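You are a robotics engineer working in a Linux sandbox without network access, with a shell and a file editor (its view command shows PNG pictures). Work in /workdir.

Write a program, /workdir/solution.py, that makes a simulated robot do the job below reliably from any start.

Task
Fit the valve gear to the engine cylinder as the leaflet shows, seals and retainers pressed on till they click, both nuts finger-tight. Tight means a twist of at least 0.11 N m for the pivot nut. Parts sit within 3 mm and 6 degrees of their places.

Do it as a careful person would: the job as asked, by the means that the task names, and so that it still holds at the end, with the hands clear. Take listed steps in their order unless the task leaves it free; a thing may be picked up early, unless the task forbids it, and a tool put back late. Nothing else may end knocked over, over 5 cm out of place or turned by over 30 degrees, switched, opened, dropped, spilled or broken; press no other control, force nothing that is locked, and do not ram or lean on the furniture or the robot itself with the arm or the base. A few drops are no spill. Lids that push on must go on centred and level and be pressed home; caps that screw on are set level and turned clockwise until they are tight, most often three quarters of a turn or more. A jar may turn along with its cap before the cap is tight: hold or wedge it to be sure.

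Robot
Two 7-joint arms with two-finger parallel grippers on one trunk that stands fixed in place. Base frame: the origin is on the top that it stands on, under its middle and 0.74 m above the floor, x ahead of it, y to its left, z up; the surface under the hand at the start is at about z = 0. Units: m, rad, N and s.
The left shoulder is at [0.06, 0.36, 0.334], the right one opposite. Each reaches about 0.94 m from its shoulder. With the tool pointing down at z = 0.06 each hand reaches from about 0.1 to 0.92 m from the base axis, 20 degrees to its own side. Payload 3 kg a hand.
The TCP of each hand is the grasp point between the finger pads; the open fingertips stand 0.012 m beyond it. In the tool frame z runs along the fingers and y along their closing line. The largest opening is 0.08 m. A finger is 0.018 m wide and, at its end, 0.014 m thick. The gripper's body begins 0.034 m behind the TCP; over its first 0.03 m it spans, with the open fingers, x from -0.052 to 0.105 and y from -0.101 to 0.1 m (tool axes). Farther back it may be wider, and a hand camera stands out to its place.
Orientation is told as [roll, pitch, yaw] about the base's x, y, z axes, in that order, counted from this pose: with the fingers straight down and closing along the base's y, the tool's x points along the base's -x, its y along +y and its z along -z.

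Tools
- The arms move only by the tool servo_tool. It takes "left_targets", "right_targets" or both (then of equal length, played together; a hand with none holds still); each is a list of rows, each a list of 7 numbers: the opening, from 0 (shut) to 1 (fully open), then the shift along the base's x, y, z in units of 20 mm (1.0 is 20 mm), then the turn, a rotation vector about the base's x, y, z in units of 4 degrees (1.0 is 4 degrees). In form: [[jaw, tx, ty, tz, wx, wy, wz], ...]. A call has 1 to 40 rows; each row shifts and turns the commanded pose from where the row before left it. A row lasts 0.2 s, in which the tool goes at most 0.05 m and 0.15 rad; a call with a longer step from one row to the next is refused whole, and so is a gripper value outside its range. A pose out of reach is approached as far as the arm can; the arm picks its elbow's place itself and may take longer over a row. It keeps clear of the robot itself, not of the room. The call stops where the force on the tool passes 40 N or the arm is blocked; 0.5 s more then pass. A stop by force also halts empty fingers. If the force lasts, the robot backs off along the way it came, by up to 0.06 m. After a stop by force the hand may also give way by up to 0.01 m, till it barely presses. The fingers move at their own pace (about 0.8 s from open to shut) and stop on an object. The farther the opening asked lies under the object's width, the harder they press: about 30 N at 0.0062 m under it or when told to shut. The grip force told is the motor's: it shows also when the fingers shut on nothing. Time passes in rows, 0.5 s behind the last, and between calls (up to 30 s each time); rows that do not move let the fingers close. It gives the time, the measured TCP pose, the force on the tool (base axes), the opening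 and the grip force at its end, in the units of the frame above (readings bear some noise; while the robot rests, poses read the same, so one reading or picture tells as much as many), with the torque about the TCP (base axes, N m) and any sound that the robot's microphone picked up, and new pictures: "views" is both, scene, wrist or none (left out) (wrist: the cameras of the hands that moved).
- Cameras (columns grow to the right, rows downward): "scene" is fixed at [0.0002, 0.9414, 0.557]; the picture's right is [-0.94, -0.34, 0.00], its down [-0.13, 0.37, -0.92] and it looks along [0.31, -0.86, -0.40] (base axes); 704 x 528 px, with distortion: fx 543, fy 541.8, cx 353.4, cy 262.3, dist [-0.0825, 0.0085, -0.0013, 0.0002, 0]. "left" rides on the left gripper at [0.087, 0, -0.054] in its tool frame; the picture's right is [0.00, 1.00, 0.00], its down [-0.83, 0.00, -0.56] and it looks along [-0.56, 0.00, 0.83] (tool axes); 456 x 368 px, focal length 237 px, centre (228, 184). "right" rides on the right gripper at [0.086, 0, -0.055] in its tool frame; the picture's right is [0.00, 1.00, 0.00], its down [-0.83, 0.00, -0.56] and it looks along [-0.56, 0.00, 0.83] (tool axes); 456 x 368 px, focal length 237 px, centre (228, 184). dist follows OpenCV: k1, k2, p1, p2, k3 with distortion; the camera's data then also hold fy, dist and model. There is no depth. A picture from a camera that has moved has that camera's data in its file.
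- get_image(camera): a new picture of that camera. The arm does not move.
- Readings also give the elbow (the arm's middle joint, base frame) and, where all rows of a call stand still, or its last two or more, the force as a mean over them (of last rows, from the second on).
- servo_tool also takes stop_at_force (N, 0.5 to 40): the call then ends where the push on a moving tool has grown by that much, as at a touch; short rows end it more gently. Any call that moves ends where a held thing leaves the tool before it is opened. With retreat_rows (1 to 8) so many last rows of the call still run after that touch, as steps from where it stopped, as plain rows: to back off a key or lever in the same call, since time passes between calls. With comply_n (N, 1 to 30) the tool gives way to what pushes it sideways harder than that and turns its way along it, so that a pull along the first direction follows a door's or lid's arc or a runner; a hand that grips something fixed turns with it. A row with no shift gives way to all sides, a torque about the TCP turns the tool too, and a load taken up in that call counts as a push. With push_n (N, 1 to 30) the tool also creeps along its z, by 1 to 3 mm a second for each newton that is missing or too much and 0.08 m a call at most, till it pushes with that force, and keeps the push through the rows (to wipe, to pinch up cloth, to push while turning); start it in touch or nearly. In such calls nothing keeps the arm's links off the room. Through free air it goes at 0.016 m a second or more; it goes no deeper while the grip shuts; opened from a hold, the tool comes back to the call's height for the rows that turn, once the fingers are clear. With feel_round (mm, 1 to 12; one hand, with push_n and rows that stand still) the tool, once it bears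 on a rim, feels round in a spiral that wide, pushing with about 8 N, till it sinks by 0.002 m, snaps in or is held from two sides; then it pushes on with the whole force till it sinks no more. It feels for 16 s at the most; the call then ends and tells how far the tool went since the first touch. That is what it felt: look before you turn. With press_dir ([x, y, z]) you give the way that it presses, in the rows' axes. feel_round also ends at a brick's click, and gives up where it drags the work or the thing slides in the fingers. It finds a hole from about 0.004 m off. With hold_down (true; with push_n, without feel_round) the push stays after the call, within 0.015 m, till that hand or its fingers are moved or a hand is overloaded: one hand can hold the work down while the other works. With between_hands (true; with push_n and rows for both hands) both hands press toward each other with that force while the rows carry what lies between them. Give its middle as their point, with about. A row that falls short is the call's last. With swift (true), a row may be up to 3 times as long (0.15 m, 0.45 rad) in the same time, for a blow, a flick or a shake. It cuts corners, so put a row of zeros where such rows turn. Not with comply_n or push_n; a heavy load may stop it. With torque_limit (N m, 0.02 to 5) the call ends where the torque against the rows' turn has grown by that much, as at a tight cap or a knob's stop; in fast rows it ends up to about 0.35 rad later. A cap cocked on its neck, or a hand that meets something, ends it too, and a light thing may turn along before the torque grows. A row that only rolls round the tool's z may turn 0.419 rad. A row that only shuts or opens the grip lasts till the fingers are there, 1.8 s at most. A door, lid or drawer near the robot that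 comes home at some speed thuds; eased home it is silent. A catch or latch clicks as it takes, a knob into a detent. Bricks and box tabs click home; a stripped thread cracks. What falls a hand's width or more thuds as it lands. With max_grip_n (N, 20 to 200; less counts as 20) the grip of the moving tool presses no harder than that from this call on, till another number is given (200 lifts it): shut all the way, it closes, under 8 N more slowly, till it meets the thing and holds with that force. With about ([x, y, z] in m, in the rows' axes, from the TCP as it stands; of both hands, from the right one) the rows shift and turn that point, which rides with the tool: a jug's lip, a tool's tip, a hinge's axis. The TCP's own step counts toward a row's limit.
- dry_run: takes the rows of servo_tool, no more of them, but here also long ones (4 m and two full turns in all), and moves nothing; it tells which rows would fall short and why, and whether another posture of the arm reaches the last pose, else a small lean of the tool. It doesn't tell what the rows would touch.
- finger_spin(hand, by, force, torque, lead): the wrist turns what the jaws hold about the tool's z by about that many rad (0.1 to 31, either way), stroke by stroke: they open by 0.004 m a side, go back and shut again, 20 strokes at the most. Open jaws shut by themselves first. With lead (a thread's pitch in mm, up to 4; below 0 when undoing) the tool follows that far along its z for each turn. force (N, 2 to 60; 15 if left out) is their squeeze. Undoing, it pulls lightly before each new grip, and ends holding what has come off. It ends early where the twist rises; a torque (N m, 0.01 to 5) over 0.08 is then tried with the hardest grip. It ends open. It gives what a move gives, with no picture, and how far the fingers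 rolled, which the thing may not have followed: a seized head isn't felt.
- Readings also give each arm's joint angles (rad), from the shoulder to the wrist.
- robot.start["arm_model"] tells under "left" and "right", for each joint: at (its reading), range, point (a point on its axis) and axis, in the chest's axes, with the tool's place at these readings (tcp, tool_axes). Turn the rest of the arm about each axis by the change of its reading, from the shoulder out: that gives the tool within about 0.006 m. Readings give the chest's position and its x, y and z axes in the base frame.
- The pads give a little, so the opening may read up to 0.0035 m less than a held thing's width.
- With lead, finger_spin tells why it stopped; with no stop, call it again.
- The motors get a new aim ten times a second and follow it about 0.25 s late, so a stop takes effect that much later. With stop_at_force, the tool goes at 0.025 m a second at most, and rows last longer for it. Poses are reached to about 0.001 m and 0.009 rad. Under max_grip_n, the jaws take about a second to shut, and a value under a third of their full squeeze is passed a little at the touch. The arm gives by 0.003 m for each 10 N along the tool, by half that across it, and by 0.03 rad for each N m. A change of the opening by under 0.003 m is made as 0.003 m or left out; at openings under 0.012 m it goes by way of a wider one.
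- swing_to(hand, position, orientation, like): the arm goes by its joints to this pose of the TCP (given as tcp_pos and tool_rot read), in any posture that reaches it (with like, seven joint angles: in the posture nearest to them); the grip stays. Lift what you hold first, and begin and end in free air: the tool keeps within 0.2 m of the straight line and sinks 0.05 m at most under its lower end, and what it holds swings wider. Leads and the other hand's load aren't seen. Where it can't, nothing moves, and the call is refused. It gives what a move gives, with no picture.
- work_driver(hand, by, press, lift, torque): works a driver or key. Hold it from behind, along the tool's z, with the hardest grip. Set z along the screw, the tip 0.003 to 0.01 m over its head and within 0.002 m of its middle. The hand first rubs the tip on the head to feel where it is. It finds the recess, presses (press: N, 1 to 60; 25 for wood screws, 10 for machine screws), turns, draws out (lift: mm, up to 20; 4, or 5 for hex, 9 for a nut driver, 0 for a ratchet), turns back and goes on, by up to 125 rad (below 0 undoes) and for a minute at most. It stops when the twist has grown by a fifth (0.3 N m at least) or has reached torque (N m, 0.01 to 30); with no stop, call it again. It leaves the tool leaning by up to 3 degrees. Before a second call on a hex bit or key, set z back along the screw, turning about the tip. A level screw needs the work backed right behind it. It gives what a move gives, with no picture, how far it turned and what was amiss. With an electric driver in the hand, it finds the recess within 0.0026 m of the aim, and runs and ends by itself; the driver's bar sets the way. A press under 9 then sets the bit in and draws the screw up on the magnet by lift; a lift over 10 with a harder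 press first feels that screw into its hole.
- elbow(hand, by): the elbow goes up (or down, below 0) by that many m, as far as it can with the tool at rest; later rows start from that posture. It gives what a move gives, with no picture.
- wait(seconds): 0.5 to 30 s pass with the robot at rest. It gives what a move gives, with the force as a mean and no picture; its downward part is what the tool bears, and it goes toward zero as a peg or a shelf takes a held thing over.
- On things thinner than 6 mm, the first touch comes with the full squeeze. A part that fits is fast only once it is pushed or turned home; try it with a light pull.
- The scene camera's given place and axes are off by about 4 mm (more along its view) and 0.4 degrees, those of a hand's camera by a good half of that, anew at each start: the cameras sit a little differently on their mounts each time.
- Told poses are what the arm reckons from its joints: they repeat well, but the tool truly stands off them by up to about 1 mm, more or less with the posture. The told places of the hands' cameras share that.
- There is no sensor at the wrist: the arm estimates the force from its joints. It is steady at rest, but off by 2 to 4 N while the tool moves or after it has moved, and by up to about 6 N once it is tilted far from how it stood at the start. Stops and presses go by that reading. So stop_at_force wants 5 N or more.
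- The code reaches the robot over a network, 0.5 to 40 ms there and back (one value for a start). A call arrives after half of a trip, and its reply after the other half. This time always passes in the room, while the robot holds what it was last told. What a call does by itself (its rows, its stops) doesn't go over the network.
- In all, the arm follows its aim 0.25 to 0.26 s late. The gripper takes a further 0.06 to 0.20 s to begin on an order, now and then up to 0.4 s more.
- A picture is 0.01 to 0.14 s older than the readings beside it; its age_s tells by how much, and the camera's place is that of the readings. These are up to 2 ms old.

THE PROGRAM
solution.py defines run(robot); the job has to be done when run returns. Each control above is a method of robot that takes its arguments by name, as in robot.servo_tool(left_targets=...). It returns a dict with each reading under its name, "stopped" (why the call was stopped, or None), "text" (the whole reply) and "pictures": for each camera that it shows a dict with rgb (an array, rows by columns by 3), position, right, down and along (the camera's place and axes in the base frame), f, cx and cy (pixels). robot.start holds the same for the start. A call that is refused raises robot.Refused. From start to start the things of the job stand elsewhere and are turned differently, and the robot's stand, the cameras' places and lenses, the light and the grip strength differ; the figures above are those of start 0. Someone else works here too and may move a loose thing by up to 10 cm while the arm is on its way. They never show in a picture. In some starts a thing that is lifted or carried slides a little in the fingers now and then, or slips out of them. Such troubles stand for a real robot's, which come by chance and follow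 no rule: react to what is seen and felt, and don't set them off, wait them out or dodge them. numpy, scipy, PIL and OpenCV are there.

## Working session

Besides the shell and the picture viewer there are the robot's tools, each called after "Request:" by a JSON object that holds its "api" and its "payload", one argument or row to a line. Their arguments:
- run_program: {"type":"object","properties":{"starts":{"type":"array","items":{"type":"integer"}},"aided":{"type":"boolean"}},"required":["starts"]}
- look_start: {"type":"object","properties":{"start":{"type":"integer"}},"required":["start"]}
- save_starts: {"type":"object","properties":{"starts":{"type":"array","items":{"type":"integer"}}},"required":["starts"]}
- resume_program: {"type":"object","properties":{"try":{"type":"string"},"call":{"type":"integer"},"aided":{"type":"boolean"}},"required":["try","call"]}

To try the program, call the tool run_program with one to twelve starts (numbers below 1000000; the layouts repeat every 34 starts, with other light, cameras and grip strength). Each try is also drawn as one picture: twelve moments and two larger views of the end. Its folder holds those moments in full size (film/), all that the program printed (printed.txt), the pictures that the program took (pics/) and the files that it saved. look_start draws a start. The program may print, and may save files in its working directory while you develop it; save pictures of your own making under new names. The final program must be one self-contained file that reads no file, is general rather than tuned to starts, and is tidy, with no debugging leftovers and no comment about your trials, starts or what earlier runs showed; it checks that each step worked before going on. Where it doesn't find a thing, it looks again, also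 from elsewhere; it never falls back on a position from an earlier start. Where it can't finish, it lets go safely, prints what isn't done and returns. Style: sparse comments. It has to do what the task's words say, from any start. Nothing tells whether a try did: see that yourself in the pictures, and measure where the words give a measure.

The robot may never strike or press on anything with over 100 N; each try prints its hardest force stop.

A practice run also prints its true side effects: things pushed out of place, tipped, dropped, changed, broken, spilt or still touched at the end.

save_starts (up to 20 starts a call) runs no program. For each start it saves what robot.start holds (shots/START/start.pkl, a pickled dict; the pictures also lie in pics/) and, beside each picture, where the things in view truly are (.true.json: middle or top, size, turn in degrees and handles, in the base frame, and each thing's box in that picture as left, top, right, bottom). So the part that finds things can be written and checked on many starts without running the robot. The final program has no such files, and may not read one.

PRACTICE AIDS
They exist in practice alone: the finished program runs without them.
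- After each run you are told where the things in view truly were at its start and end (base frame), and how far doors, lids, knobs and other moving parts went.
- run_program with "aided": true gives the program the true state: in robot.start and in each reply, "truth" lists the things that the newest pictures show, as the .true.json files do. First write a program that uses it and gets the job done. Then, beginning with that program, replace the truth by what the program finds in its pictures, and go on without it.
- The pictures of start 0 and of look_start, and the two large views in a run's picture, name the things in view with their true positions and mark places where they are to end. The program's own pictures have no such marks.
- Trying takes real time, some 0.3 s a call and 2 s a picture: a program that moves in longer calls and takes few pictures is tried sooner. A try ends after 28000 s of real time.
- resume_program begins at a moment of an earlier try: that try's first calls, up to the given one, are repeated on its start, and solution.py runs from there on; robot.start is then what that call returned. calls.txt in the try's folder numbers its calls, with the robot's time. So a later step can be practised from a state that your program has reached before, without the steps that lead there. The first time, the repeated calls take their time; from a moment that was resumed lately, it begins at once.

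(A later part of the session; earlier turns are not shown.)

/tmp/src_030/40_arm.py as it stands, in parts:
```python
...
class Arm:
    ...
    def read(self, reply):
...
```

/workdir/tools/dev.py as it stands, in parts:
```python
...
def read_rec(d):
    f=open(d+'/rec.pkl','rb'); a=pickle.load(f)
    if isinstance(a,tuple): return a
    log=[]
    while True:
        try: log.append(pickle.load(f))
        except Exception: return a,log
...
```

```bash
cd /workdir; cat src/50_plan.py src/37_parts.py
```

```text
FREE_AIR = 0.18
LEAST_GAP = 0.002
WORST_ENGINE = Pose((0.28, 0.5, 0))


def crowding(gap):
    return 0.02 * (max(0.0, 0.012 - gap) / MM) ** 2


class Bench:
    """What is known of the things round the robot."""

    def __init__(self):
        self.engine = self.holder = self.leaflet = None
        self.loose, self.fitted, self.clutter = [], [], np.zeros((0, 4))

    def free(self, kind):
        return [side for side in SIDES if (kind, side) not in self.fitted]

    def fixtures(self):
        pieces = TRUNK_PIECES + [moved(kind.solid, self.engine @ kind.place(side)) for kind, side in self.fitted]
        for some, pose in (ENGINE_PIECES, self.engine), (HOLDER_PIECES, self.holder), (LEAFLET_PIECES, self.leaflet):
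            pieces += [moved(piece, pose) for piece in some if pose]
        return pieces

    def suspect(self):
        """The space above the clutter, where thin things may stand unseen."""
        feet = self.clutter[self.clutter[:, 2] < 0.01][::2, :3]
        return np.vstack([balls(feet + lift * UP, 0.025) for lift in (0.045, 0.09)])

    def solid(self, but=None):
        room = np.r_[ROOM, FAR_LEAFLETS] + (*(self.engine or WORST_ENGINE).p[:2], 0, 0)
        return np.vstack([room, self.clutter, *self.fixtures()]
                         + [thing.solid for thing in self.loose if thing is not but])


LEANS = -0.55, 0.9


def setting_lean(load):
    """The hand's lean at which the held part is best set down, and how far off its rest it is then."""
    sine, _, cosine = load.pose.R[:, 2] * (1, 1, -1)
    wanted = np.arctan2(sine, cosine)
    if load.kind is ROD:
        wanted -= np.copysign(np.pi / 2, wanted + 0.2)
    lean = np.clip(wanted, *LEANS)
    rise = (attitude(0, lean) @ load.pose.R)[2, 2]
    return lean, np.arcsin(min(abs(rise), 1)) if load.kind is ROD else np.arccos(np.clip(rise, -1, 1))


class Grasp:
    """A way to take a thing; load is the thing in the tool's frame once the fingers are shut.

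    The hand may stand turned by skew and shifted across its fingers, which then draw the thing in.
    """

    def __init__(self, thing, tcp, yaw, lean, skew=0.0, across=0.0):
        kind, axes = thing.kind, attitude(yaw, lean)
        self.width = np.ptp(thing.pose(kind.corners) @ axes[:, 1])
        self.opening = round(min(self.width + 0.013 + 2 * abs(across) + 0.04 * abs(skew), WIDEST), 3)
        fingers, rest = hand_depth(axes, self.opening)
        tcp = tcp + UP * max(0.0, thing.lowest + max(fingers + 0.001, rest + 0.004) - tcp[2])
        self.load = Thing(kind, kind.squared(Pose(tcp, axes).inverse() @ thing.pose))
        self.tool = Pose(tcp + turn(0, 0, yaw + skew)[:, 1] * across, attitude(yaw + skew, lean))
        self.cost = 3 * abs(skew) + 40 * abs(across) + (2 * abs(lean) if thing.upright else 0.0)
        self.direct, self.arm, self.joints, self.path = False, None, None, None


def plain_grasps(thing):
    """Grasps in which the part can be fitted."""
    kind = thing.kind
    if thing.upright:
        period = np.pi if kind is ROCKER else kind.period or np.pi / 12
        for yaw, lean in itertools.product(np.arange(0, 6.28, period), (0, 0.25, -0.3, 0.5) if kind is ROD else (0,)):
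            yield Grasp(thing, thing.pose(kind.hold * UP), thing.pose.yaw + yaw, lean)
    elif kind is ROD:
        for way, lean in itertools.product((1, -1), (0.9, 0.8)):
            along = way * thing.pose.R[:, 2]
            yield Grasp(thing, thing.middle - 0.06 * along, np.arctan2(-along[1], -along[0]), lean)


def odd_grasp(thing, traits):
    """A grasp that serves to set a part upright, or to bring it out of a tight place.

    Its five traits go from -1 to 1.
    """
    kind, up = thing.kind, thing.pose.R[:, 2]
    heading, lean, along, across, skew = traits
    lean, yaw, lengthwise = np.clip(0.2 + 0.9 * lean, *LEANS), np.pi * heading, False
    if kind is ROCKER or abs(up[2]) < 0.99:
        quarters = 2 * round(heading) if kind is ROD else round(2 * heading)
        yaw = quarters * np.pi / 2 + (thing.pose.yaw if kind is ROCKER else np.arctan2(up[1], up[0]))
        skew *= 0.15 if quarters % 2 else 0.5 * (kind is ROCKER)
        lengthwise = kind in (ROCKER, ROD) and quarters % 2 == 0
    else:
        skew = 0.0
    along *= 0.022 if lengthwise else 0.004
    axes = attitude(yaw, lean)
    spare = max(WIDEST - 0.014 - np.ptp(thing.pose(kind.corners) @ axes[:, 1]) - 0.04 * abs(skew), 0)
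    tcp = thing.pose(kind.waist) - 0.006 * axes[:, 2] + along * turn(0, 0, yaw)[:, 0]
    grasp = Grasp(thing, tcp, yaw, lean, skew, across * spare / 2)
    grasp.cost += (40 if lengthwise else 150) * abs(along) + 5 * max(setting_lean(grasp.load)[1] - 0.15, 0)
    return grasp


def descent(tool, top):
    lifts = [lift for lift in (0.2, 0.14, 0.09, 0.06, 0.035, 0.015, 0.0) if tool.p[2] + lift < top - 0.02]
    return [tool.raised(lift) for lift in [top - tool.p[2]] + lifts]


def travel_height(kind=None):
    return FREE_AIR + 0.025 + max(kind.hold if kind else 0.0, 0.02)


class Planner:
    def __init__(self, bench, arms):
        self.bench, self.arms = bench, arms
        self.attempt, self.failures = None, collections.deque(maxlen=16)

    def other(self, arm):
        return self.arms[1 - self.arms.index(arm)]

    def obstacles(self, arm, but=None):
        return np.r_[self.bench.solid(but), self.other(arm).parked]

    def note_failure(self):
        """Makes the last choice of arm, pose and posture, and those like it, dearer."""
        if self.attempt:
            self.failures.append(self.attempt)
        self.attempt = None

    def way(self, arm, end, shunned):
        """Postures through which the arm swings to the end in free air, or None."""
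        body, other, chance = arm.body, self.other(arm), np.random.default_rng(0)
        solid = np.r_[self.bench.solid(), other.body.solid(other.joints), AIR_FLOOR]
        solid = solid[solid[:, 2] + solid[:, 3] > FREE_AIR - 0.04]

        def leeway(joints):
            tool = body.forward(joints)[0]
            return min(hand_gap(tool, WIDEST, solid), body.links_gap(joints, solid),
                       gap_between(moved(arm.load.solid[::3], tool), solid) if arm.load else 1)

        def free(start, stop):
            return all(all(norm(joints - spot) > 0.07 for spot in shunned)
                       and leeway(joints) > min(0.01, *[gap + 0.01 * norm(joints - at) for at, gap in ends])
                       for joints in chance.permutation(np.linspace(start, stop, int(norm(stop - start) / 0.12) + 3)))

        ends = [(joints, leeway(joints) - 0.003) for joints in (arm.joints, end)]
        if free(arm.joints, end):
            return body.stages(arm.joints, end)
        trees = [[arm.joints]], [[end]]
        for spread in np.linspace(0.1, 0.8, 1500):
            first, last = (tree[chance.integers(len(tree))][-1] for tree in trees)
            via = first + chance.random() * (last - first) + chance.normal(0, spread, 7)
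            tool = body.forward(via)[0]
            if body.slack(via).min() < 0.08 or tool.R[2, 2] > -0.3 or tool.p[2] > 0.65 or leeway(via) < 0.012:
                continue
            links = [next((stops + [via] for stops in sorted(tree, key=lambda stops: norm(stops[-1] - via))[:3]
                           if free(stops[-1], via)), None) for tree in trees]
            if all(links):
                stops = [arm.joints]
                ahead = links[0][1:] + links[1][-2::-1]
                while ahead:
                    skip = next((k for k in range(len(ahead) - 1, 0, -1) if free(stops[-1], ahead[k])), 0)
                    stops, ahead = stops + body.stages(stops[-1], ahead[skip]), ahead[skip + 1:]
                return stops[1:]
            for tree, link in zip(trees, links):
                tree.extend([link] if link else [])
        return None

    def viewpoint(self, arms, target, ranges, yaws, leans):
        """The first of these ways to aim a camera at the target that is open: arm, path and posture."""
        engine = self.bench.engine and self.bench.engine.inverse()
        solids = {arm: self.obstacles(arm) for arm in arms}
        for distance, lean, yaw, arm in itertools.product(ranges, leans, yaws, arms):
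            axes = attitude(yaw, lean)
            eye = target - distance * axes @ arm.mount.R[:, 2]
            tool = Pose(eye - axes @ arm.mount.p, axes)
            if engine and target[2] < 0.05 and ENGINE.hides(engine([target]), engine(eye))[0]:
                continue
            path = descent(tool, travel_height()) if tool.p[2] < travel_height() - 0.02 else [tool]
            joints, cost = self.route(arm, path, WIDEST, solids[arm])
            if cost < 1.0:
                return arm, path, joints
        return None

    def posture(self, arm, poses, solid, most=np.inf):
        """The best posture to start from and its cost, to which earlier failures add up to most."""
        best, goal = (None, np.inf), poses[-1]
        for joints, strain in arm.body.routes(poses, solid):
            strain += min(most, sum(0.5 + (norm(turn_of(tool.R @ goal.R.T)) < 0.2) for other, tool, at in self.failures
                                    if other is arm and norm((tool.p - goal.p)[:2]) < 0.04
                                    and np.abs(at - joints)[:4].max() < 0.8))
            best = min(best, (joints, strain), key=operator.itemgetter(1))
            if best[1] < 0.3:
                break
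        return best

    def route(self, arm, poses, opening, solid):
        """The same, with the cost of the hand's coming close to things."""
        near_hand, gap = np.r_[solid, arm.body.stand], np.inf
        for pose in poses[::-1]:
            gap = min(gap, hand_gap(pose, opening, near_hand))
            if gap < LEAST_GAP:
                return None, np.inf
        joints, strain = self.posture(arm, poses, solid)
        return joints, strain + crowding(gap) + 2 * (hand_gap(poses[-1], opening, self.bench.suspect()) < 0)

    def fitting(self, arm, load, side):
        """The best turn of a held part on its post, with the posture above it and the cost."""
        kind, held, solid, options = load.kind, load.pose, self.obstacles(arm), []
        for yaw in (0.0,) if kind is ROCKER else (0.0, np.pi):
            tool = self.bench.engine @ kind.place(side) @ Pose.flat(0, 0, 0, yaw) @ held.inverse()
            joints, cost = self.posture(arm, descent(tool, travel_height(kind)), solid, 1.2)
            if abs(tool.R[2, 0]) > 0.1 and hand_gap(tool, kind.width + 0.005, solid) < 0:
                cost = np.inf
            options.append((yaw, joints, cost + 0.6 * (tool.R[0, 0] > 0)))
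        return min(options, key=lambda option: option[2])

    def surroundings(self, thing):
        solid = np.vstack([self.bench.solid(thing)] + [arm.body.stand for arm in self.arms])
        return solid[norm(solid[:, :3] - thing.middle) < 0.33 + solid[:, 3]]

    def roomy(self, thing, grasps):
        """The grasps that leave the hand room, each after the least that it can cost."""
        solid = self.surroundings(thing)
        options = []
        for grasp in grasps:
            if hand_gap(grasp.tool, grasp.opening, solid[::9]) > LEAST_GAP:
                gap = hand_gap(grasp.tool, grasp.opening, solid)
                if gap > LEAST_GAP:
                    eye = grasp.tool.raised(0.035)(self.arms[0].mount.p)
                    local = self.bench.engine.inverse()
                    grasp.cost += 3 * ENGINE.hides(local([thing.middle]), local(eye))[0]
                    options.append((grasp.cost + crowding(gap) + 0.1 * grasp.tool.R[0, 0], grasp))
        return sorted(options, key=lambda option: option[0])

    def direct_grasp(self, thing, side, busy):
        """The cheapest grasp in which the arm can go on to fit the part, or None."""
        options = self.roomy(thing, plain_grasps(thing))
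        best, least, fittings = None, 3.5, {}
        for arm in sorted(self.arms, key=lambda arm: arm is not busy):
            solid = self.obstacles(arm, thing)
            for bound, grasp in options:
                key = arm.name, *grasp.load.pose.R.round(2).flat
                if key not in fittings:
                    fittings[key] = self.fitting(arm, grasp.load, side)[2]
                extra = fittings[key] + 0.3 * (arm is not busy)
                if bound + extra + 0.3 < least:
                    path = descent(grasp.tool, travel_height(thing.kind))
                    joints, cost = self.route(arm, path, grasp.opening, solid)
                    if grasp.cost + cost + extra < least:
                        best, least = grasp, grasp.cost + cost + extra
                        best.direct, best.arm, best.joints, best.path = True, arm, joints, path
        return best

    def any_grasp(self, thing):
        """The cheapest grasp from which the part can be set down better, or None."""
        chance = np.random.default_rng(1)
        traits = chance.uniform(-1, 1, (3000, 5)) * (chance.random((3000, 5)) < (1, 1, 0.55, 0.55, 0.55))
        return self.cheapest(thing, [odd_grasp(thing, some) for some in traits]) \
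            or self.cheapest(thing, self.wriggled(thing, traits, chance))

    def wriggled(self, thing, starts, chance):
        """Grasps for a very tight place: the roomiest of the starts, changed bit by bit for more room."""
        solid = self.surroundings(thing)

        def room(traits):
            grasp = odd_grasp(thing, traits)
            return min(hand_gap(grasp.tool, grasp.opening, solid), 0.008) - 0.001 * grasp.cost

        for traits in sorted(starts, key=room)[-50:]:
            best = room(traits)
            for spread in np.linspace(0.3, 0.05, 80):
                trial = np.clip(traits + spread * chance.normal(size=5) * (0.1, 0.3, 1, 1, 1), -1, 1)
                best, traits = max((best, traits), (room(trial), trial), key=operator.itemgetter(0))
            yield odd_grasp(thing, traits)

    def cheapest(self, thing, grasps):
        options = self.roomy(thing, grasps)
        options = options[:30] + options[30::max(1, len(options) // 80)]
        solids = {arm: self.obstacles(arm, thing) for arm in self.arms}
        best, least, barred = None, np.inf, []
        for (bound, grasp), arm in itertools.product(options, self.arms):
            path = descent(grasp.tool, travel_height(thing.kind))
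            if bound + 0.5 < least and self.route(arm, path[-2:], grasp.opening, solids[arm])[0] is not None:
                joints, cost = self.route(arm, path, grasp.opening, solids[arm])
                if joints is None and len(barred) < 20:
                    barred.append(grasp)
                    path = self.bent(arm, path, grasp.opening, solids[arm])
                    joints, cost = self.route(arm, path, grasp.opening, solids[arm])
                    cost += 0.5
                if grasp.cost + cost < least:
                    best, least = grasp, grasp.cost + cost
                    best.arm, best.joints, best.path = arm, joints, path
        return best

    def bent(self, arm, path, opening, solid):
        """The straight descent, bent higher up so that the arm gets through, if that can be done."""
        body, chance, near_hand = arm.body, np.random.default_rng(0), np.r_[solid, arm.body.stand]
        beam = [(0.0, path[-2:], joints) for joints, _ in body.routes(path[-2:], solid)]
        for rise in np.diff([pose.p[2] for pose in path[-2::-1]]):
            options = []
            for (cost, poses, joints), wander in itertools.product(beam, chance.normal(size=(14, 5))):
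                pose = Pose(poses[0].p + rise * np.r_[0.8 * wander[:2], 1], turn(*2 * rise * wander[2:]) @ poses[0].R)
                joints = body.solve(pose, joints)
                if joints is not None and body.slack(joints).min() > 0.05 and body.links_gap(joints, solid) > 0.005:
                    gap = min(hand_gap(step, opening, near_hand) for step in between(poses[0], pose, 0.02))
                    if gap > LEAST_GAP:
                        cost += crowding(gap) / 4 + 3 * max(0.3 - body.slack(joints).min(), 0) + 0.1 * norm(wander)
                        options.append((cost, [pose] + poses, joints))
            beam = sorted(options, key=operator.itemgetter(0))[:4]
        return beam[0][1] if beam else path

    def staging(self, arm, side):
        """Where to set the held part down for a better grasp: the path, its posture and the part there."""
        load, kind, solid = arm.load, arm.load.kind, self.obstacles(arm)
        things = np.r_[solid[solid[:, 3] < 0.12], arm.body.stand]
        low = things[things[:, 2] - things[:, 3] < 0.04]
        tall = things[(things[:, 2] + things[:, 3] > 0.045) & (things[:, 2] < 0.2)]
        spots = self.bench.engine(block(range(-200, 141, 20), range(-280, 301, 20), (0,)))
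        room = np.minimum(*[np.min(cdist(spots[:, :2], some[:, :2]) - some[:, 3], 1) / wanted
                            for some, wanted in ((low, 0.04 + kind.patch[0] * MM / 2), (tall, 0.13))])
        reach = np.min([norm((spots - each.body.shoulder)[:, :2]) for each in self.arms], 0)
        merit = np.minimum(room, 1.1) - 0.3 * norm(spots - arm.pose.p) - 5 * np.maximum(0.33 - reach, 0)
        lean, options = setting_lean(load)[0], []
        for share, spot in itertools.product((1, 0.75, 0.4), spots[np.argsort(-merit)[:60:3]]):
            outward = spot - arm.body.shoulder
            for yaw in np.arctan2(outward[1], outward[0]) + np.array([0, 0.8, -0.8, 1.57, -1.57, 2.4, -2.4, np.pi]):
                axes = attitude(yaw, share * lean)
                tool = kind.standing(spot, axes @ load.pose.R) @ load.pose.inverse()
                fingers, rest = hand_depth(axes, arm.opening + 0.012)
                tool = tool.raised(max(0.0, spot[2] + max(fingers, rest + 0.003) - tool.p[2]))
                path = descent(tool, travel_height(kind))
                joints, cost = self.route(arm, path, arm.opening + 0.012, solid)
                if cost > 0.8 or gap_between(moved(load.solid, tool), low) < 0.015:
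                    continue
                thing = Thing(kind, kind.fallen(spot, tool.R @ load.pose.R))
                options.append((path, joints, thing))
                if len(options) > 20 or not (thing.upright or kind is ROD) or self.direct_grasp(thing, side, arm):
                    return options[0 if len(options) > 20 else -1]
        return options[0] if options else None


def seal_shape():
    shape = Shape().ring(0, 0, 11, 6.2).ring(0, 0, 11, 3.5).ring(0, 0, 6, 6.2).ring(0, 0, 0, 7.25)
    shape.ring(0, 0, 0, 4.1).wall(0, 0, 1, 5, 7.3).wall(0, 0, 7.5, 10, 6.2)
    return shape.post(0, 0, 6, 11, 6.2).post(0, 0, 0, 6, 7.3)


def spring_shape():
    shape = Shape().ring(0, 0, 31.7, 11.7).ring(0, 0, 1.9, 11.7, 1).wall(0, 0, 3, 30, 11.6, 1)
    return shape.post(0, 0, 0, 31.7, 11.7)


def retainer_shape():
    shape = Shape().ring(0, 0, 8.9, 12.5).ring(0, 0, 8.9, 3.5, 1).ring(0, 0, 4.8, 12.5)
    shape.ring(0, 0, 0, 7.1).ring(0, 0, 0, 3.9).wall(0, 0, 5.5, 8, 12.5).wall(0, 0, 1.5, 4, 8)
    return shape.post(0, 0, 4.8, 8.9, 12.5).post(0, 0, 0, 5.4, 7.3)


def rod_shape():
    shape = Shape().wall(0, 0, 2, 127, 3, pitch=4).ring(0, 0, 129, 3).ring(0, 0, 0, 3)
    return shape.post(0, 0, 0, 129, 3)


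def rocker_shape():
    half = [(32.7, 3), (31, 5), (10, 9.05), (-29, 9.05), (-32.2, 7.8), (-33.3, 5)]
    top = half + [(x, -y) for x, y in half[::-1]]
    shape = Shape().outline(top, 11.8, pitch=2.5).ring(0, 0, 12, 4.15, 1).ring(-25, 0, 12, 6.05)
    shape.ring(0, 0, 8.3, 4.4, 1).ring(-25, 0, 2, 6.3).prism(top, 8.4, 11.8).post(-25, 0, 11, 15, 3.5)
    for y in (-9, 9):
        shape.line((-27, y, 0), (10, y, 0)).line((10, y, 0), (10, y, 8), pitch=2.5)
        shape.prism([(x, across + 0.9 * y) for x, across in rectangle(-27, 10, 0.9)], 0, 9)
    return shape


def nut_shape():
    corners = 9.1 * circle(6)[:, :2]
    shape = Shape().outline(corners, 16, pitch=2).ring(0, 0, 16, 4.15, 1).ring(0, 0, 1.1, 7.7, 1)
    shape.outline(corners, 4.3, 1, pitch=3).ring(0, 0, 0, 4.5, 1)
    for corner in corners:
        shape.line((*corner, 5), (*corner, 15), pitch=3)
    return shape.prism(corners, 4.3, 16).post(0, 0, 0.6, 5, 7.5)


def column(radius, height):
    return chain((0, 0, radius * MM / 2), (0, 0, (height - 0.7 * radius) * MM), radius * MM, 0.004)


class Kind:
    """A sort of part, with its foot at the origin. Sizes are given in mm.

    From afar it is a patch of the first of its paints. It may lie rolled about its x by any of
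    rolls (degrees), and looks the same after a turn about its z by period (0: after any turn).
    It is widest at the height waist, and is fitted with the TCP at hold above its foot. It goes on
    the post at seat, where its foot meets the post at the height entry and ends at the height rest.
    """

    def __init__(self, name, shape, solid, size, paints, patch, rolls, period, waist, hold, seat, entry, rest):
        self.name, self.shape, self.solid, self.paints, self.patch = name, shape, solid, paints, patch
        self.rolls, self.period = np.radians(rolls), np.radians(period)
        self.width, self.height = np.array(size) * MM
        self.hold, self.seat, self.entry, self.rest = np.array([hold, seat, entry, rest]) * MM
        self.corners, self.middle, self.waist = np.vstack(shape.hulls), self.height / 2 * UP, waist * MM * UP

    def place(self, side, height=None):
        return Pose((self.seat, side * MM, self.rest if height is None else height))

    def standing(self, spot, axes):
        """Its pose on the bench with these axes and its middle over the spot."""
        return Pose(spot - (*(axes @ self.middle)[:2], np.min(self.corners @ axes[2])), axes)

    def lying(self, spot, yaw=0.0, roll=0.0, pitch=0.0):
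        return self.standing(spot, turn(0, 0, yaw) @ turn(0, pitch, 0) @ turn(roll, 0, 0))

    def fallen(self, spot, axes):
        """The pose that it should come to rest in when let go with these axes."""
        if axes[2, 2] > 0.85 and self is not ROD:
            return self.lying(spot, Pose(spot, axes).yaw)
        return self.lying(spot, np.arctan2(axes[0, 2], -axes[1, 2]), np.pi / 2)

    def squared(self, held):
        """Of the poses in the hand that look alike, the one nearest to that of a plain grasp."""
        if self in (SPRING, ROD) and held.R[2, 2] > 0:
            held = held @ Pose(self.height * UP, turn(np.pi, 0, 0))
        angle = np.arctan2(-held.R[1, 0], held.R[1, 1])
        return held @ Pose.flat(0, 0, 0, round(angle / self.period) * self.period if self.period else angle)


SEAL = Kind("seal", seal_shape(), column(7.5, 11), (15, 11), ("green", "brass"), (10, 10),
            rolls=(0, 90, 180), period=0, waist=3.5, hold=13, seat=VALVE, entry=151, rest=111)
SPRING = Kind("spring", spring_shape(), column(12.5, 33), (24, 33), ("dark",), (24, 24),
              rolls=(0, 90), period=0, waist=17, hold=32, seat=VALVE, entry=151, rest=105)
RETAINER = Kind("retainer", retainer_shape(), balls(np.r_[8.5 * circle(12), [(0, 0, 0)]] * MM + 0.005 * UP, 0.0045),
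                (25, 9), ("steel",), (22, 22),
                rolls=(0, 90, 180), period=0, waist=6.8, hold=14, seat=VALVE, entry=151, rest=134.5)
ROD = Kind("push rod", rod_shape(), column(3, 129), (6, 129), ("steel",), (125, 6),
           rolls=(90,), period=0, waist=64.5, hold=122, seat=HOLE, entry=DECK, rest=20)
ROCKER = Kind("rocker arm", rocker_shape(), crate((-32, -8, 0), (32, 8, 13), 5), (18, 15), ("brass",), (62, 16),
              rolls=(0, 90, -90, 180), period=360, waist=9, hold=15, seat=STUD, entry=158.5, rest=142.5)
NUT = Kind("nut", nut_shape(), column(9, 16), (16, 16), ("black",), (14, 14),
           rolls=(0, 90, 180), period=60, waist=10, hold=21, seat=STUD, entry=167, rest=154)
PITCH = 1.25
KINDS = SEAL, SPRING, RETAINER, ROD, ROCKER, NUT

# What stands in the way, as convex pieces made of balls.
ENGINE_PIECES = [crate((-65, -70, 0), (65, 70, 11)), crate((-48, -49, 11), (48, 49, 110)),
                 crate((-20, -57, 20), (58, 57, 97))] \
    + [chain((x * MM, y * MM, 0.105), (x * MM, y * MM, top * MM), radius * MM, 0.004)
       for y in SIDES for x, top, radius in ((STUD, 148, 5.4), (STUD, 163, 4), (VALVE, 148, 3.3))]
HOLDER_PIECES = [crate((-29, -45, 0), (29, 45, 41))]
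LEAFLET_PIECES = [np.r_[balls(on_leaflet(np.r_[-215:216:10], np.c_[0:266:10]) * MM, 0.004),
                        np.vstack([chain((0, y, 0), (0.17, y, z), 0.004, 0.012)
                                   for y in (-0.21, 0.21) for z in np.linspace(0, 0.25, 12)])]]
TRUNK_PIECES = [chain((0, 0, 0), (0, 0, 0.04), 0.047, 0.01), crate((-90, -28, 60), (62, 28, 95), 10),
                chain((0, 0, 0.09), (-0.05, 0, 0.7), 0.04, 0.02)]
# Huge balls stand for the floor of the free air, the wall behind the engine and the shelf above it.
AIR_FLOOR = balls((0.3, 0, -999.83), 1000.0)
ROOM = balls([(100.41, 0, 0.3), (60.39, 0, 80.6)], 100.0)
# Beyond the engine's stretch of the bench, other leaflets stand along the wall.
FAR_LEAFLETS = chain((0.3, -0.58, 0.15), (0.3, -1.8, 0.15), 0.15, 0.06)


class Thing:
    def __init__(self, kind, pose, merit=1.0):
        self.kind, self.pose, self.merit, self.moved = kind, pose, merit, False

    @property
    def solid(self):
        return moved(self.kind.solid, self.pose)

    @property
    def middle(self):
        return self.pose(self.kind.middle)

    @property
    def lowest(self):
        return self.pose(self.kind.corners)[:, 2].min()

    @property
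    def upright(self):
        return self.pose.R[2, 2] > 0.99
```

```bash
cd /workdir; sed -n 1,70p runs/031_start34/log.txt | cut -c1-200
```

```text
calib left [-0.57 -0.5   0.45] [-0.02 -6.59  6.64] [ 0.09 -2.68 -0.44] -2.061442234691015 [0.62 0.74 0.73 0.77 0.78]
  holder [  79.44 -200.08    1.39] [([0.38, 0.45]), ([0.48, 0.47])]
survey 8 [('sea', 0.69, 'T[1, 0, -1]/0'), ('sea', 0.75, 'T[0, -1, -1]/0'), ('roc', 0.71, 'T[3, 0, 0]/0'), ('roc', 0.77, 'T[-1, 0, 0]/0'), ('spr', 0.59, 'T[1, 0, -1]/0'), ('spr', 0.64, 'T[1, 0, -1]/0')
  lies 0 [(0, 0.9), (90, 0.7), (180, 0.45)] T[0, -1, -1]/0
calib right [ 0.92  1.37 -3.25] [ 4.11  1.98 -7.55] [-0.    0.44  0.55] -0.02585145776483924 [0.53 0.56 0.65 0.57 0.55]
  lies 2 [(0, 1.31), (90, 0.79), (-180, 0.61)] T[1, 0, 0]/0
  support seal 2 1.31 0.6470128204518178
seal -21 right True [-197.77   98.3     6.85] 0 lean 0.00
  see [-0.89 -0.32 -0.03] [0.74] 0.72 T[0, 0, -1]/0
  see [-0.15  0.01 -0.09] [0.75 0.71] 0.74 T[0, 0, -1]/0
  see [ 0.03  0.2  -0.2 ] [0.73 0.7  0.51] 0.82 T[0, 0, -1]/0
  grip 0.0136 0.0146 [-0.4  -0.19  0.22]
  load [(([-0.21,  0.27, -0.03]), (0.48)), (([ 0.16,  0.25, -0.32]), (0.36))]
   !! 75 servo_tool ['heard: thud']
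DROPPED seal [0.4  0.28 0.11]
TROUBLE dropped on purpose [0.4  0.28 0.11] 
  holder [  79.55 -200.08    1.55] [([0.42, 0.43]), ([0.52, 0.48])]
survey 6 [('sea', 0.75, 'T[0, 0, -1]/0'), ('sea', 0.76, 'T[0, -1, -1]/0'), ('roc', 0.74, 'T[1, 0, 0]/0'), ('roc', 0.77, 'T[-1, 0, 0]/0'), ('spr', 0.62, 'T[1, 0, -1]/0'), ('spr', 0.69, 'T[1, 1, -1]/0')
  lies 0 [(0, 1.02), (90, 0.73), (-180, 0.43)] T[1, 0, -1]/0
  lies 2 [(0, 1.46), (90, 0.76), (-180, 0.6)] T[0, -1, -1]/0
  support seal 2 1.46 0.8114927308119337
seal -21 left True [ 91.21 129.68   6.72] 0 lean 0.00
  see [-0.29  0.37 -0.06] [0.81] 0.68 T[0, 0, -1]/0
  see [ 0.24  0.06 -0.05] [0.8  0.74] 0.7 T[0, 0, -1]/0
  see [-0.01 -0.02  0.06] [0.8  0.73 0.55] 0.69 T[0, 0, -1]/0
  grip 0.0139 0.0145 [ 0.35 -0.16 -0.02]
  load [(([-0.82, -0.05, -0.09]), (0.39)), (([-0.65,  0.1 , -0.55]), (0.32))]
  engine [0.27 0.11 0.76] [0.78 0.81]
  load [(([-0.44,  0.19, -0.05]), (0.6)), (([-0.24,  0.2 , -0.25]), (0.46))]
  held T[2, 0, -1]/5
  in -39.1 stopped in row 2 (left hand):  
  down 0.9 stopped in row 2 (left hand): 
  home -0.1 stopped in row 13 (left hand): snap
  lies 0 [(0, 1.1), (90, 0.83), (180, 0.42)] T[0, -1, 0]/0
  lies 2 [(0, 1.52), (90, 0.73), (180, 0.56)] T[0, 0, -1]/0
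  support seal 2 1.52 0.8228961237396831
seal 21 left True [103.66 105.13   6.37] 0 lean 0.00
  see [ 0.24 -0.04 -0.06] [0.9] 0.75 T[1, 0, -1]/0
  see [ 0.09  0.13 -0.56] [0.86 0.8 ] 0.79 T[1, 0, -2]/0
  see [0.06 0.03 0.44] [0.88 0.6  0.65] 0.68 T[1, 0, -1]/0
   !! 160 servo_tool ['stopped in row 1 (left hand): the force on the tool passed its limit at 40 N (the readings are from after the stop); the commanded']
  grip 0.0167 0.0146 [ 0.33 -0.15  0.06]
TROUBLE the fingers did not close on the seal [0.45 0.19 0.01] 
  holder [  79.68 -199.99    0.79] [([0.47, 0.44]), ([0.45, 0.53])]
survey 6 [('sea', 0.74, 'T[2, -2, -1]/0'), ('roc', 0.72, 'T[3, 0, 0]/0'), ('roc', 0.76, 'T[-1, 0, 0]/0'), ('spr', 0.59, 'T[3, -2, -1]/0'), ('spr', 0.68, 'T[1, 0, -1]/0'), ('nut', 0.73, 'T[2, -1, -1]/0
  lies 0 [(0, 1.13), (90, 0.8), (180, 0.43)] T[1, -2, 0]/0
  support seal 0 1.13 0.49020955250354376
seal 21 left True [104.43 103.68   6.85] 0 lean 0.00
  see [-1.46  0.95 -0.06] [0.72] 0.73 T[0, -1, -1]/0
  see [ 0.09 -0.41 -0.15] [0.67 0.6 ] 0.75 T[0, -1, -1]/0
  see [ 0.41 -0.17 -0.6 ] [0.56 0.71 0.52] 0.76 T[0, -1, -1]/0
  grip 0.0136 0.0146 [-0.51  0.05  0.49]
  load [(([-0.65, -0.59, -0.07]), (0.4)), (([-0.84, -0.58, -0.1 ]), (0.3))]
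DROPPED seal [0.4  0.28 0.11]
TROUBLE dropped on purpose [0.4  0.28 0.11] 
  holder [  79.47 -198.9     0.46] [([0.33, 0.53]), ([0.27, 0.38])]
survey 6 [('roc', 0.71, 'T[0, 1, 0]/0'), ('roc', 0.73, 'T[1, 0, 0]/0'), ('spr', 0.55, 'T[1, 0, -1]/0'), ('spr', 0.59, 'T[1, 0, -1]/0'), ('nut', 0.6, 'T[1, 1, -1]/0'), ('nut', 0.66, 'T[2, -1, -1]/0'), 
survey 14 [('roc', 0.74, 'T[0, 1, 0]/0'), ('roc', 0.81, 'T[1, 0, 0]/0'), ('spr', 0.59, 'T[1, 0, -1]/0'), ('spr', 0.61, 'T[1, 0, -1]/0'), ('nut', 0.67, 'T[1, 1, -1]/0'), ('nut', 0.71, 'T[1, 1, -1]/0'),
  on post 3 seal 21 0.4 [-0.13 -0.07  3.56] 0.0 T[1, 41, 2]/0
TROUBLE no seal can be taken [0.35 0.11 0.22] 
  holder [  79.75 -200.07    1.58] [([0.42, 0.48]), ([0.43, 0.49])]
survey 6 [('roc', 0.73, 'T[-3, 0, 0]/0'), ('roc', 0.78, 'T[3, 0, 0]/0'), ('spr', 0.62, 'T[1, 0, -1]/0'), ('spr', 0.66, 'T[1, 0, -1]/0'), ('nut', 0.56, 'T[1, -2, -1]/0'), ('nut', 0.76, 'T[2, -1, -1]/0'
survey 14 [('roc', 0.72, 'T[-1, 0, 0]/0'), ('roc', 0.82, 'T[3, 0, 0]/0'), ('spr', 0.63, 'T[-1, 0, -1]/0'), ('spr', 0.65, 'T[1, 1, -1]/0'), ('nut', 0.64, 'T[1, -1, -1]/0'), ('nut', 0.8, 'T[2, -1, -1]/0
  on post 3 seal 21 0.37 [-0.42 -0.05  2.39] 0.0 T[0, 42, 1]/0
TROUBLE no seal can be taken [0.35 0.11 0.22] 
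  holder [  79.73 -200.3     0.62] [([0.46, 0.51]), ([0.51, 0.49])]
survey 6 [('roc', 0.76, 'T[-1, 0, 0]/0'), ('roc', 0.76, 'T[3, 0, 0]/0'), ('spr', 0.59, 'T[1, 0, -1]/0'), ('spr', 0.64, 'T[1, 0, -1]/0'), ('nut', 0.62, 'T[1, -1, -1]/0'), ('nut', 0.79, 'T[2, -1, -1]/0'
survey 14 [('roc', 0.75, 'T[-1, 0, 0]/0'), ('roc', 0.75, 'T[3, 0, 0]/0'), ('spr', 0.6, 'T[1, 0, -1]/0'), ('spr', 0.62, 'T[1, 1, -1]/0'), ('nut', 0.65, 'T[1, 1, -1]/0'), ('nut', 0.78, 'T[2, 1, -1]/0'),
  on post 3 seal 21 0.45 [-0.16 -0.07  3.68] 0.0 T[1, 41, 2]/0
TROUBLE no seal can be taken [0.35 0.11 0.22] 
```

```bash
cd /workdir; cat tools/drop.py; cat tools/state.py | head -60; cat tools/pics.py; ls runs/031_start34 | head; for s in 34 36 39; do echo == $s; tail -25 runs/031_start$s/printed.txt | cut -c1-250; done
```

```text
def drops(kinds, only=False, skip=()):
    done=set(); come=Job.come_above
    def come_above(job,arm,load,side):
        rng=np.random.default_rng(int(1e4*abs(arm.robot.start['right_tcp_pos'][0]))+len(done))
        if load.kind in kinds and arm.load and (load.kind,side) not in done:
            done.add((load.kind,side))
            path,joints,thing=job.planner.staging(arm,side)
            spot=thing.middle*(1,1,0); solid=job.planner.obstacles(arm)
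            for _ in range(200):
                tool=Pose(spot+(rng.uniform(.13,.18) if load.kind is ROD else rng.uniform(.07,.16))*UP,attitude(rng.uniform(-3.1,3.1),rng.uniform(.3,1.4) if load.kind is not ROD else rng.uniform(0,.9)))
                P=descent(tool,.27); q,c=job.planner.route(arm,P,.08,solid)
                if c<.5 and gap_between(moved(load.solid,tool),solid)>.02: break
            job.travel(arm,q,P); arm.creep(P[-1]); arm.let_go(.03); arm.play([arm.aim]*5)
            say('DROPPED',load.kind.name,tool.p)
            raise Slip('dropped on purpose')
        return come(job,arm,load,side)
    Job.come_above=come_above
    def run(robot):
        job=Job(robot); job.find_work()
        for kind in kinds if only else KINDS:
            try: job.fit_pair(kind)
            except Trouble as t: print('Stopped',t); say('GAVE UP',kind.name)
        job.clear_off()
    return run
import sys,pickle,os,resource
d,stop,fn=sys.argv[1],int(sys.argv[2]),sys.argv[3]; os.chdir('/tmp')
f=open(d+'/rec.pkl','rb'); a=pickle.load(f)
if isinstance(a,tuple): st,log=a
else:
    st,log=a,[]
    while True:
        try: log.append(pickle.load(f))
        except Exception: break
G={}; exec(compile(open(d+'/solution.py').read(),'sol','exec'),G); G['Scout'].off=lambda s,t:''
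class Stop(BaseException): pass
REF=[]
class Robot:
    class Refused(Exception): pass
    start=st; i=0
    def __getattr__(s,name):
        def call(**k):
            if s.i>=min(stop,len(log)): raise Stop()
            n,kk,o=log[s.i]
            if n!=name or (name=='swing_to' and max(abs(x-y) for x,y in zip(k['like'],kk['like']))>1e-3):
                if name=='swing_to': REF.append((s.i,k)); raise s.Refused('replay')
                print('DIVERGED',s.i,n,name); raise Stop()
            s.i+=1; return o
        return call
jobs=[]; init=G['Scout'].__init__
def new(s,r): jobs.append(s); init(s,r)
G['Scout'].__init__=new
try: G['_run'](Robot())
except Stop: pass
j=jobs[0]; b=j.bench; P=lambda p:p and (p.p,p.R)
pickle.dump(dict(fix=[P(b.engine),P(b.holder),P(b.leaflet)],clutter=b.clutter,fitted=[(k.name,s) for k,s in b.fitted],loose=[(t.kind.name,P(t.pose)) for t in b.loose],
  arms=[(P(a.fix),P(a.engine),a.load and (a.load.kind.name,P(a.load.pose)),a.jaw) for a in j.arms],busy=j.arms.index(j.busy),refused=REF),open(fn,'wb'))
print('MEM',resource.getrusage(0).ru_maxrss//1000,'CPU',int(resource.getrusage(0).ru_utime))
"""python3 tools/pics.py run start cols call call ... : montage of the program's pictures by call number (as in calls.txt)"""
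import sys,cv2,glob,numpy as np
d='/workdir/runs/%03d_start%s'%(int(sys.argv[1]),sys.argv[2]); cols=int(sys.argv[3])
C=[int(l.split()[0]) for l in open(d+'/calls.txt') if 'get_image' in l]
F=sorted([f for f in glob.glob(d+'/pics/*.png') if '/000_' not in f],key=lambda f:int(f.split('/')[-1].split('_')[0]))
want=[c for a in sys.argv[4:] for c in C if int(a.split('-')[0])<=c<=int(a.split('-')[-1])]
ims=[cv2.putText(cv2.imread(F[C.index(c)]),str(c)+F[C.index(c)].split('_')[-1][0],(5,20),0,.7,(0,255,0),2) for c in want]
while len(ims)%cols: ims.append(ims[0]*0)
cv2.imwrite('/workdir/v/a.png',np.vstack([np.hstack(ims[i:i+cols]) for i in range(0,len(ims),cols)]))
calls.txt
film
film.png
log.txt
pics
printed.txt
rec.pkl
solution.py
== 34
Stopped the seal would not go on
== 36
Stopped the seal would not go on
== 39
Stopped the seal would not go on
```

```bash
cd /workdir; cat tools/dev.py tools/aid.py tools/rec.py tools/body.py tools/mk.sh
```

```text
import glob,pickle,json,os,sys
import numpy as np
src=''.join(open(f).read() for f in sorted(glob.glob('/workdir/src/*.py')))
exec(compile(src,'src','exec'),globals())
np.set_printoptions(precision=2,suppress=True,linewidth=170)
class FakeArm:
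    def __init__(s,start,h):
        s.name=h; s.opening=.08; s.fix=Pose()
        tool=Pose(start[h+'_tcp_pos'],Rotation.from_euler('xyz',start[h+'_tool_rot']).as_matrix()@FINGERS_DOWN)
        s.mount=tool.inverse()@camera_pose(start['pictures'][h])
def load(d):
    """views of an old-style log: returns arms, views by hand, truth"""
    n=int(d.rstrip('/').split('start')[-1]); st=pickle.load(open(f'/workdir/shots/{n}/start.pkl','rb'))
    arms={h:FakeArm(st,h) for h in('left','right')}; V={'left':[],'right':[]}; T={}
    for name,k,o in pickle.load(open(d+'/log.pkl','rb')):
        for h in arms:
            if h+'_grip_width' in o: arms[h].opening=o[h+'_grip_width']
        for h,p in o.get('pictures',{}).items():
            if h in V: V[h].append(View(p,arms[h])); V[h][-1].truth=o.get('truth')
        for t in o.get('truth',[]): T[(t['name'],*t['centre'])]=t
    return arms,V,list(T.values())
def engine_truth(T):
    r=np.mean([t['centre'] for t in T if t['name']=='push rod'],0); return np.array([r[0]-.08,r[1]+.2,0])
def draw(view,items,centre=None,half=90,sc=4,gam=1):
    """items: (shape, pose in camera)"""
    c=view.pixels(items[0][1](centre if centre is not None else [0,0,0])).astype(int)
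    x0,y0=np.clip(c-half,0,view.size-2*half)
    im=(255*(view.smooth[y0:y0+2*half,x0:x0+2*half,::-1]/255)**gam).astype(np.uint8)
    im=cv2.resize(im,None,fx=sc,fy=sc,interpolation=cv2.INTER_CUBIC)
    for sh,pl in items:
        rows=sh.edges(pl.inverse().p); px=view.pixels(pl(rows[:,:3])); ok=view.sees(px)
        for p,o in zip((px-[x0,y0]+.5)*sc-.5,ok): cv2.circle(im,tuple(np.int32(p*8)),8,(0,255,0) if o else (255,0,255),-1,cv2.LINE_AA,3)
    return im
def sheet(ims,cols,fn='/workdir/v/a.png'):
    ims=list(ims)
    while len(ims)%cols: ims.append(np.zeros_like(ims[0]))
    cv2.imwrite(fn,np.vstack([np.hstack(ims[i:i+cols]) for i in range(0,len(ims),cols)]))
DATA=sorted(glob.glob('/workdir/runs/008_*')+glob.glob('/workdir/runs/009_*'))
exec(open('/workdir/tools/aid.py').read())
class FakeRobot:
    def __init__(s,n): s.start=pickle.load(open(f'/workdir/shots/{n}/start.pkl','rb')) if isinstance(n,int) else n
def shot_truth(n): return [t for f in glob.glob(f'/workdir/shots/{n}/**/*.true.json',recursive=True) for t in (lambda j:j if isinstance(j,list) else j.get('things',j))(json.load(open(f)))]
def replay(d):
    """views of a Recorder log, with the arms' states"""
    st,log=read_rec(d); rb=FakeRobot(st); arms={h:Arm(rb,h) for h in('left','right')}; V=[]; T=st.get('truth')
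    for i,(n,k,o) in enumerate(log):
        for h,a in arms.items():
            if h+'_tcp_pos' in o: a.read(o)
        for h,p in o.get('pictures',{}).items():
            if h in arms:
                v=View(p,arms[h]); v.truth=o.get('truth'); v.state={h:(a.pose,a.joints) for h,a in arms.items()}; v.i=i; V.append(v)
    return arms,V,log
def survey_set(d):
    """(views that look at the bench from afar, truth list, engine place) for either log format"""
    if os.path.exists(d+'/log.pkl'):
        arms,V,T=load(d); return V['left']+V['right'],T,engine_truth(T)
    arms,V,log=replay(d); T=list({(t['name'],*t['centre']):t for v in V if v.i<53 for t in v.truth}.values())
    return [v for v in V if v.i<53],T,engine_truth(list({round(t['centre'][1],2):t for t in T if t['name']=='push rod'}.values()))
SETS=DATA+sorted(glob.glob('/workdir/runs/020_*'))
def start_views(d):
    st=read_rec(d)[0] if os.path.exists(d+'/rec.pkl') else FakeRobot(int(d.split('start')[-1])).start
    return [View(st['pictures'][h],FakeArm(st,h)) for h in('left','right')]
def bench_of(T,E):
    b=Bench(); b.engine=Pose(E); b.holder=Pose(E+(.08,-.2,0))
    lf=[t for t in T if t['name']=='leaflet' and abs(t['centre'][1]-E[1])<.45][0]; b.leaflet=Pose.flat(*lf['centre'][:2],0,np.radians(lf['yaw']+90))@Pose((-.094,0,0))
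    return b
def calibrated(d):
    V,T,E=survey_set(d); b=bench_of(T,E); bodies=[Arm(FakeRobot(0),h).body for h in('left','right')]
    for h in('left','right'):
        C=[v for v in V if v.arm.name==h and v.camera.p[2]<.315 and norm((v.tool.p-E)[:2])<.08]
        if len(C)>2: C[0].arm.fix=calibrate(Pose(E),C)[0]
    for v in V:
        v.paints
        for p in b.fixtures()+[x.stand for x in bodies]: v.cover(p)
    return V,T,b
def rollof(t): return int(round(np.degrees(np.arctan2(t.pose.R[2,1],t.pose.R[2,2]))))

def read_rec(d):
    f=open(d+'/rec.pkl','rb'); a=pickle.load(f)
    if isinstance(a,tuple): return a
    log=[]
    while True:
        try: log.append(pickle.load(f))
        except Exception: return a,log
def say(*a): print(*a)
Scout.off=lambda s,t:''
def state(run,start,call):
    """the job (in the present code's classes) as it stood just before that call of a run"""
    import subprocess
    d=f'/workdir/runs/{run:03d}_start{start}'; fn=f'/tmp/state_{run}_{start}_{call}.pkl'
    if not os.path.exists(fn): subprocess.run(['python3','/workdir/tools/state.py',d,str(call),fn],check=True)
    S=pickle.load(open(fn,'rb')); st,log=read_rec(d); job=Job(FakeRobot(st)); K={k.name:k for k in KINDS}; P=lambda p:p and Pose(*p)
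    b=job.bench; b.engine,b.holder,b.leaflet=map(P,S['fix']); b.clutter=S['clutter']; b.fitted=[(K[k],s) for k,s in S['fitted']]
    b.loose=[Thing(K[k],P(p)) for k,p in S['loose']]
    for a,(fix,eng,ld,jaw) in zip(job.arms,S['arms']):
        a.read(st if not call else [o for n,k,o in log[:call] if a.name+'_tcp_pos' in o][-1]); a.aim=a.pose; a.fix=P(fix); a.engine=P(eng); a.jaw=jaw; a.load=ld and Thing(K[ld[0]],P(ld[1]))
    job.busy=job.arms[S['busy']]; job.log=log
    return job
def view_at(job,i):
    n,k,o=job.log[i]; a=[a for a in job.arms if a.name in o['pictures']][0]; a.opening=[o[a.name+'_grip_width'] for n,k,o in job.log[:i+1] if a.name+'_grip_width' in o][-1]
    return View(o['pictures'][a.name],a)
class _A: pass
def load_set(fn):
    S=pickle.load(open(fn,'rb')); arms={}
    for h in S['fix']:
        a=arms[h]=_A(); a.name=h; a.opening=.08; a.fix=Pose(*S['fix'][h]); a.mount=Pose(*S['mount'][h])
    job=Job(FakeRobot(0)); job.bench=job.planner.bench=bench_of([S['leaflet']],S['E'])
    return job,[View(p,arms[h]) for h,p in S['views']],S['T']


NAMES={"valve stem seal":SEAL,"valve spring":SPRING,"spring retainer":RETAINER,"push rod":ROD,"rocker arm":ROCKER,"pivot nut":NUT}
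def truth_thing(t):
    k=NAMES[t['name']]; yaw=np.radians(t['yaw']+(90 if k is ROCKER else 0))
    return Thing(k,Pose.flat(*t['centre'][:2],.006 if k is ROD else 0,yaw))
def truth_bench(T):
    T=list({(t['name'],*t['centre']):t for t in T}.values())
    rods=[t['centre'] for t in T if t['name']=='push rod']
    if len(rods)<2: return None
    b=Bench(); r=np.mean(rods,0)
    b.engine=Pose((r[0]-.08,r[1]+.2,0)); b.holder=Pose((r[0],r[1],0))
    for t in T:
        if t['name'] in NAMES: b.loose.append(truth_thing(t))
        if t['name']=='leaflet' and abs(t['centre'][1]-b.engine.p[1])<.45: b.leaflet=Pose.flat(*t['centre'][:2],0,np.radians(t['yaw']+90))@Pose((-.094,0,0))
    return b


import pickle
class Recorder:
    def __init__(s, robot):
        s._r = robot; s.start = robot.start; s.Refused = robot.Refused; s.n = -1; s.f = open('rec.pkl', 'wb'); pickle.dump(s.start, s.f); s.truth = robot.start.get('truth')
    def __getattr__(s, name):
        def call(**k):
            o = getattr(s._r, name)(**k); s.n += 1; pickle.dump((name, k, o), s.f); s.f.flush()
            odd=[l[:130] for l in o['text'].split('\n') if not l.startswith(('t:','left_','right_','chest','left joints','right joints','stopped: None','taken','every row','fingers rolled','strokes','heard: snap')) and not any(w in l for w in('as much as was asked','since the first touch','it sank and bears','twist at the wrist','stops so far','hardest press of'))]
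            if odd: say('   !!',s.n,name,odd)
            if o.get('truth'): s.truth = o['truth']
            return o
        return call
    def save(s):
        import resource; say('MEM', resource.getrusage(0).ru_maxrss // 1000, 'CPU', int(resource.getrusage(0).ru_utime))
np.set_printoptions(precision=2, suppress=True, linewidth=170)
_f = open('log.txt', 'w')
def say(*a): print(' '.join(str(x) for x in a).replace('np.float64','').replace('np.float32','').replace('array',''), file=_f, flush=True)


def rollof(t): return int(round(np.degrees(np.arctan2(t.pose.R[2,1],t.pose.R[2,2]))))
def _off(job,th):
    T=[t for t in (job.arms[0].robot.truth or []) if NAMES.get(t['name']) is th.kind]
    if not T: return ''
    t=min(T,key=lambda t:norm(t['centre']-th.middle)); return 'T%s/%d'%(np.round((th.middle-t['centre'])*1000).astype(int).tolist(),t['tilt'])
Scout.off=_off
_run=run
def run(robot):
    robot=Recorder(robot)
    try: _run(robot)
    except Exception:
        import traceback; say(traceback.format_exc()); print('CRASH')
    finally: robot.save()
cd /workdir; cat src/*.py tools/aid.py tools/rec.py ${1:-/tmp/body.py} > solution.py; python3 -c "import ast;ast.parse(open('solution.py').read())"
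```

```bash
cd /workdir; cat > /tmp/t1.py <<'E'
import sys
exec(open('tools/dev.py').read())
for s in (34,36,39):
    st,log=read_rec(f'runs/031_start{s}')
    last={}
    print('==',s)
    for i,(n,k,o) in enumerate(log):
        for t in o.get('truth') or []:
            if t['name'] in ('valve stem seal',) or (s==34 and t['name']=='push rod'):
                key=(t['name'],tuple(np.round(t['centre'],2)))
                if key not in last and t['centre'][2]<.13:
                    last[key]=i; print(i,t['name'],t['centre'],t.get('tilt'))
E
OMP_NUM_THREADS=1 python3 /tmp/t1.py
```

```text
== 34
0 push rod [0.42, -0.096, 0.071] 0
0 push rod [0.42, -0.144, 0.071] 0
0 valve stem seal [0.142, 0.178, 0.006] 0
0 valve stem seal [0.444, 0.185, 0.006] 0
74 valve stem seal [0.403, 0.276, 0.105] 24
75 valve stem seal [0.432, 0.21, 0.006] 0
132 valve stem seal [0.366, 0.059, 0.118] 4
199 valve stem seal [0.332, 0.332, 0.006] 176
896 push rod [0.179, -0.071, 0.096] 11
897 push rod [0.186, -0.008, 0.003] 90
940 push rod [0.315, 0.059, 0.093] 0
941 push rod [0.315, 0.06, 0.085] 0
979 push rod [0.154, -0.047, 0.003] 90
1030 push rod [0.213, 0.097, 0.006] 87
== 36
0 valve stem seal [0.241, 0.005, 0.006] 0
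0 valve stem seal [0.345, 0.193, 0.006] 0
75 valve stem seal [0.4, 0.36, 0.02] 1
76 valve stem seal [0.4, 0.361, 0.006] 1
108 valve stem seal [0.395, 0.36, 0.094] 42
109 valve stem seal [0.312, 0.336, 0.006] 180
173 valve stem seal [0.24, 0.006, 0.007] 8
184 valve stem seal [0.366, 0.059, 0.118] 3
== 39
0 valve stem seal [0.272, 0.395, 0.006] 0
4 valve stem seal [0.133, 0.145, 0.006] 0
65 valve stem seal [0.279, -0.119, 0.02] 3
66 valve stem seal [0.279, -0.119, 0.006] 3
100 valve stem seal [0.276, -0.116, 0.103] 57
101 valve stem seal [0.288, -0.126, 0.006] 180
171 valve stem seal [0.42, 0.261, 0.021] 3
172 valve stem seal [0.42, 0.261, 0.006] 3
209 valve stem seal [0.366, 0.059, 0.123] 1
```

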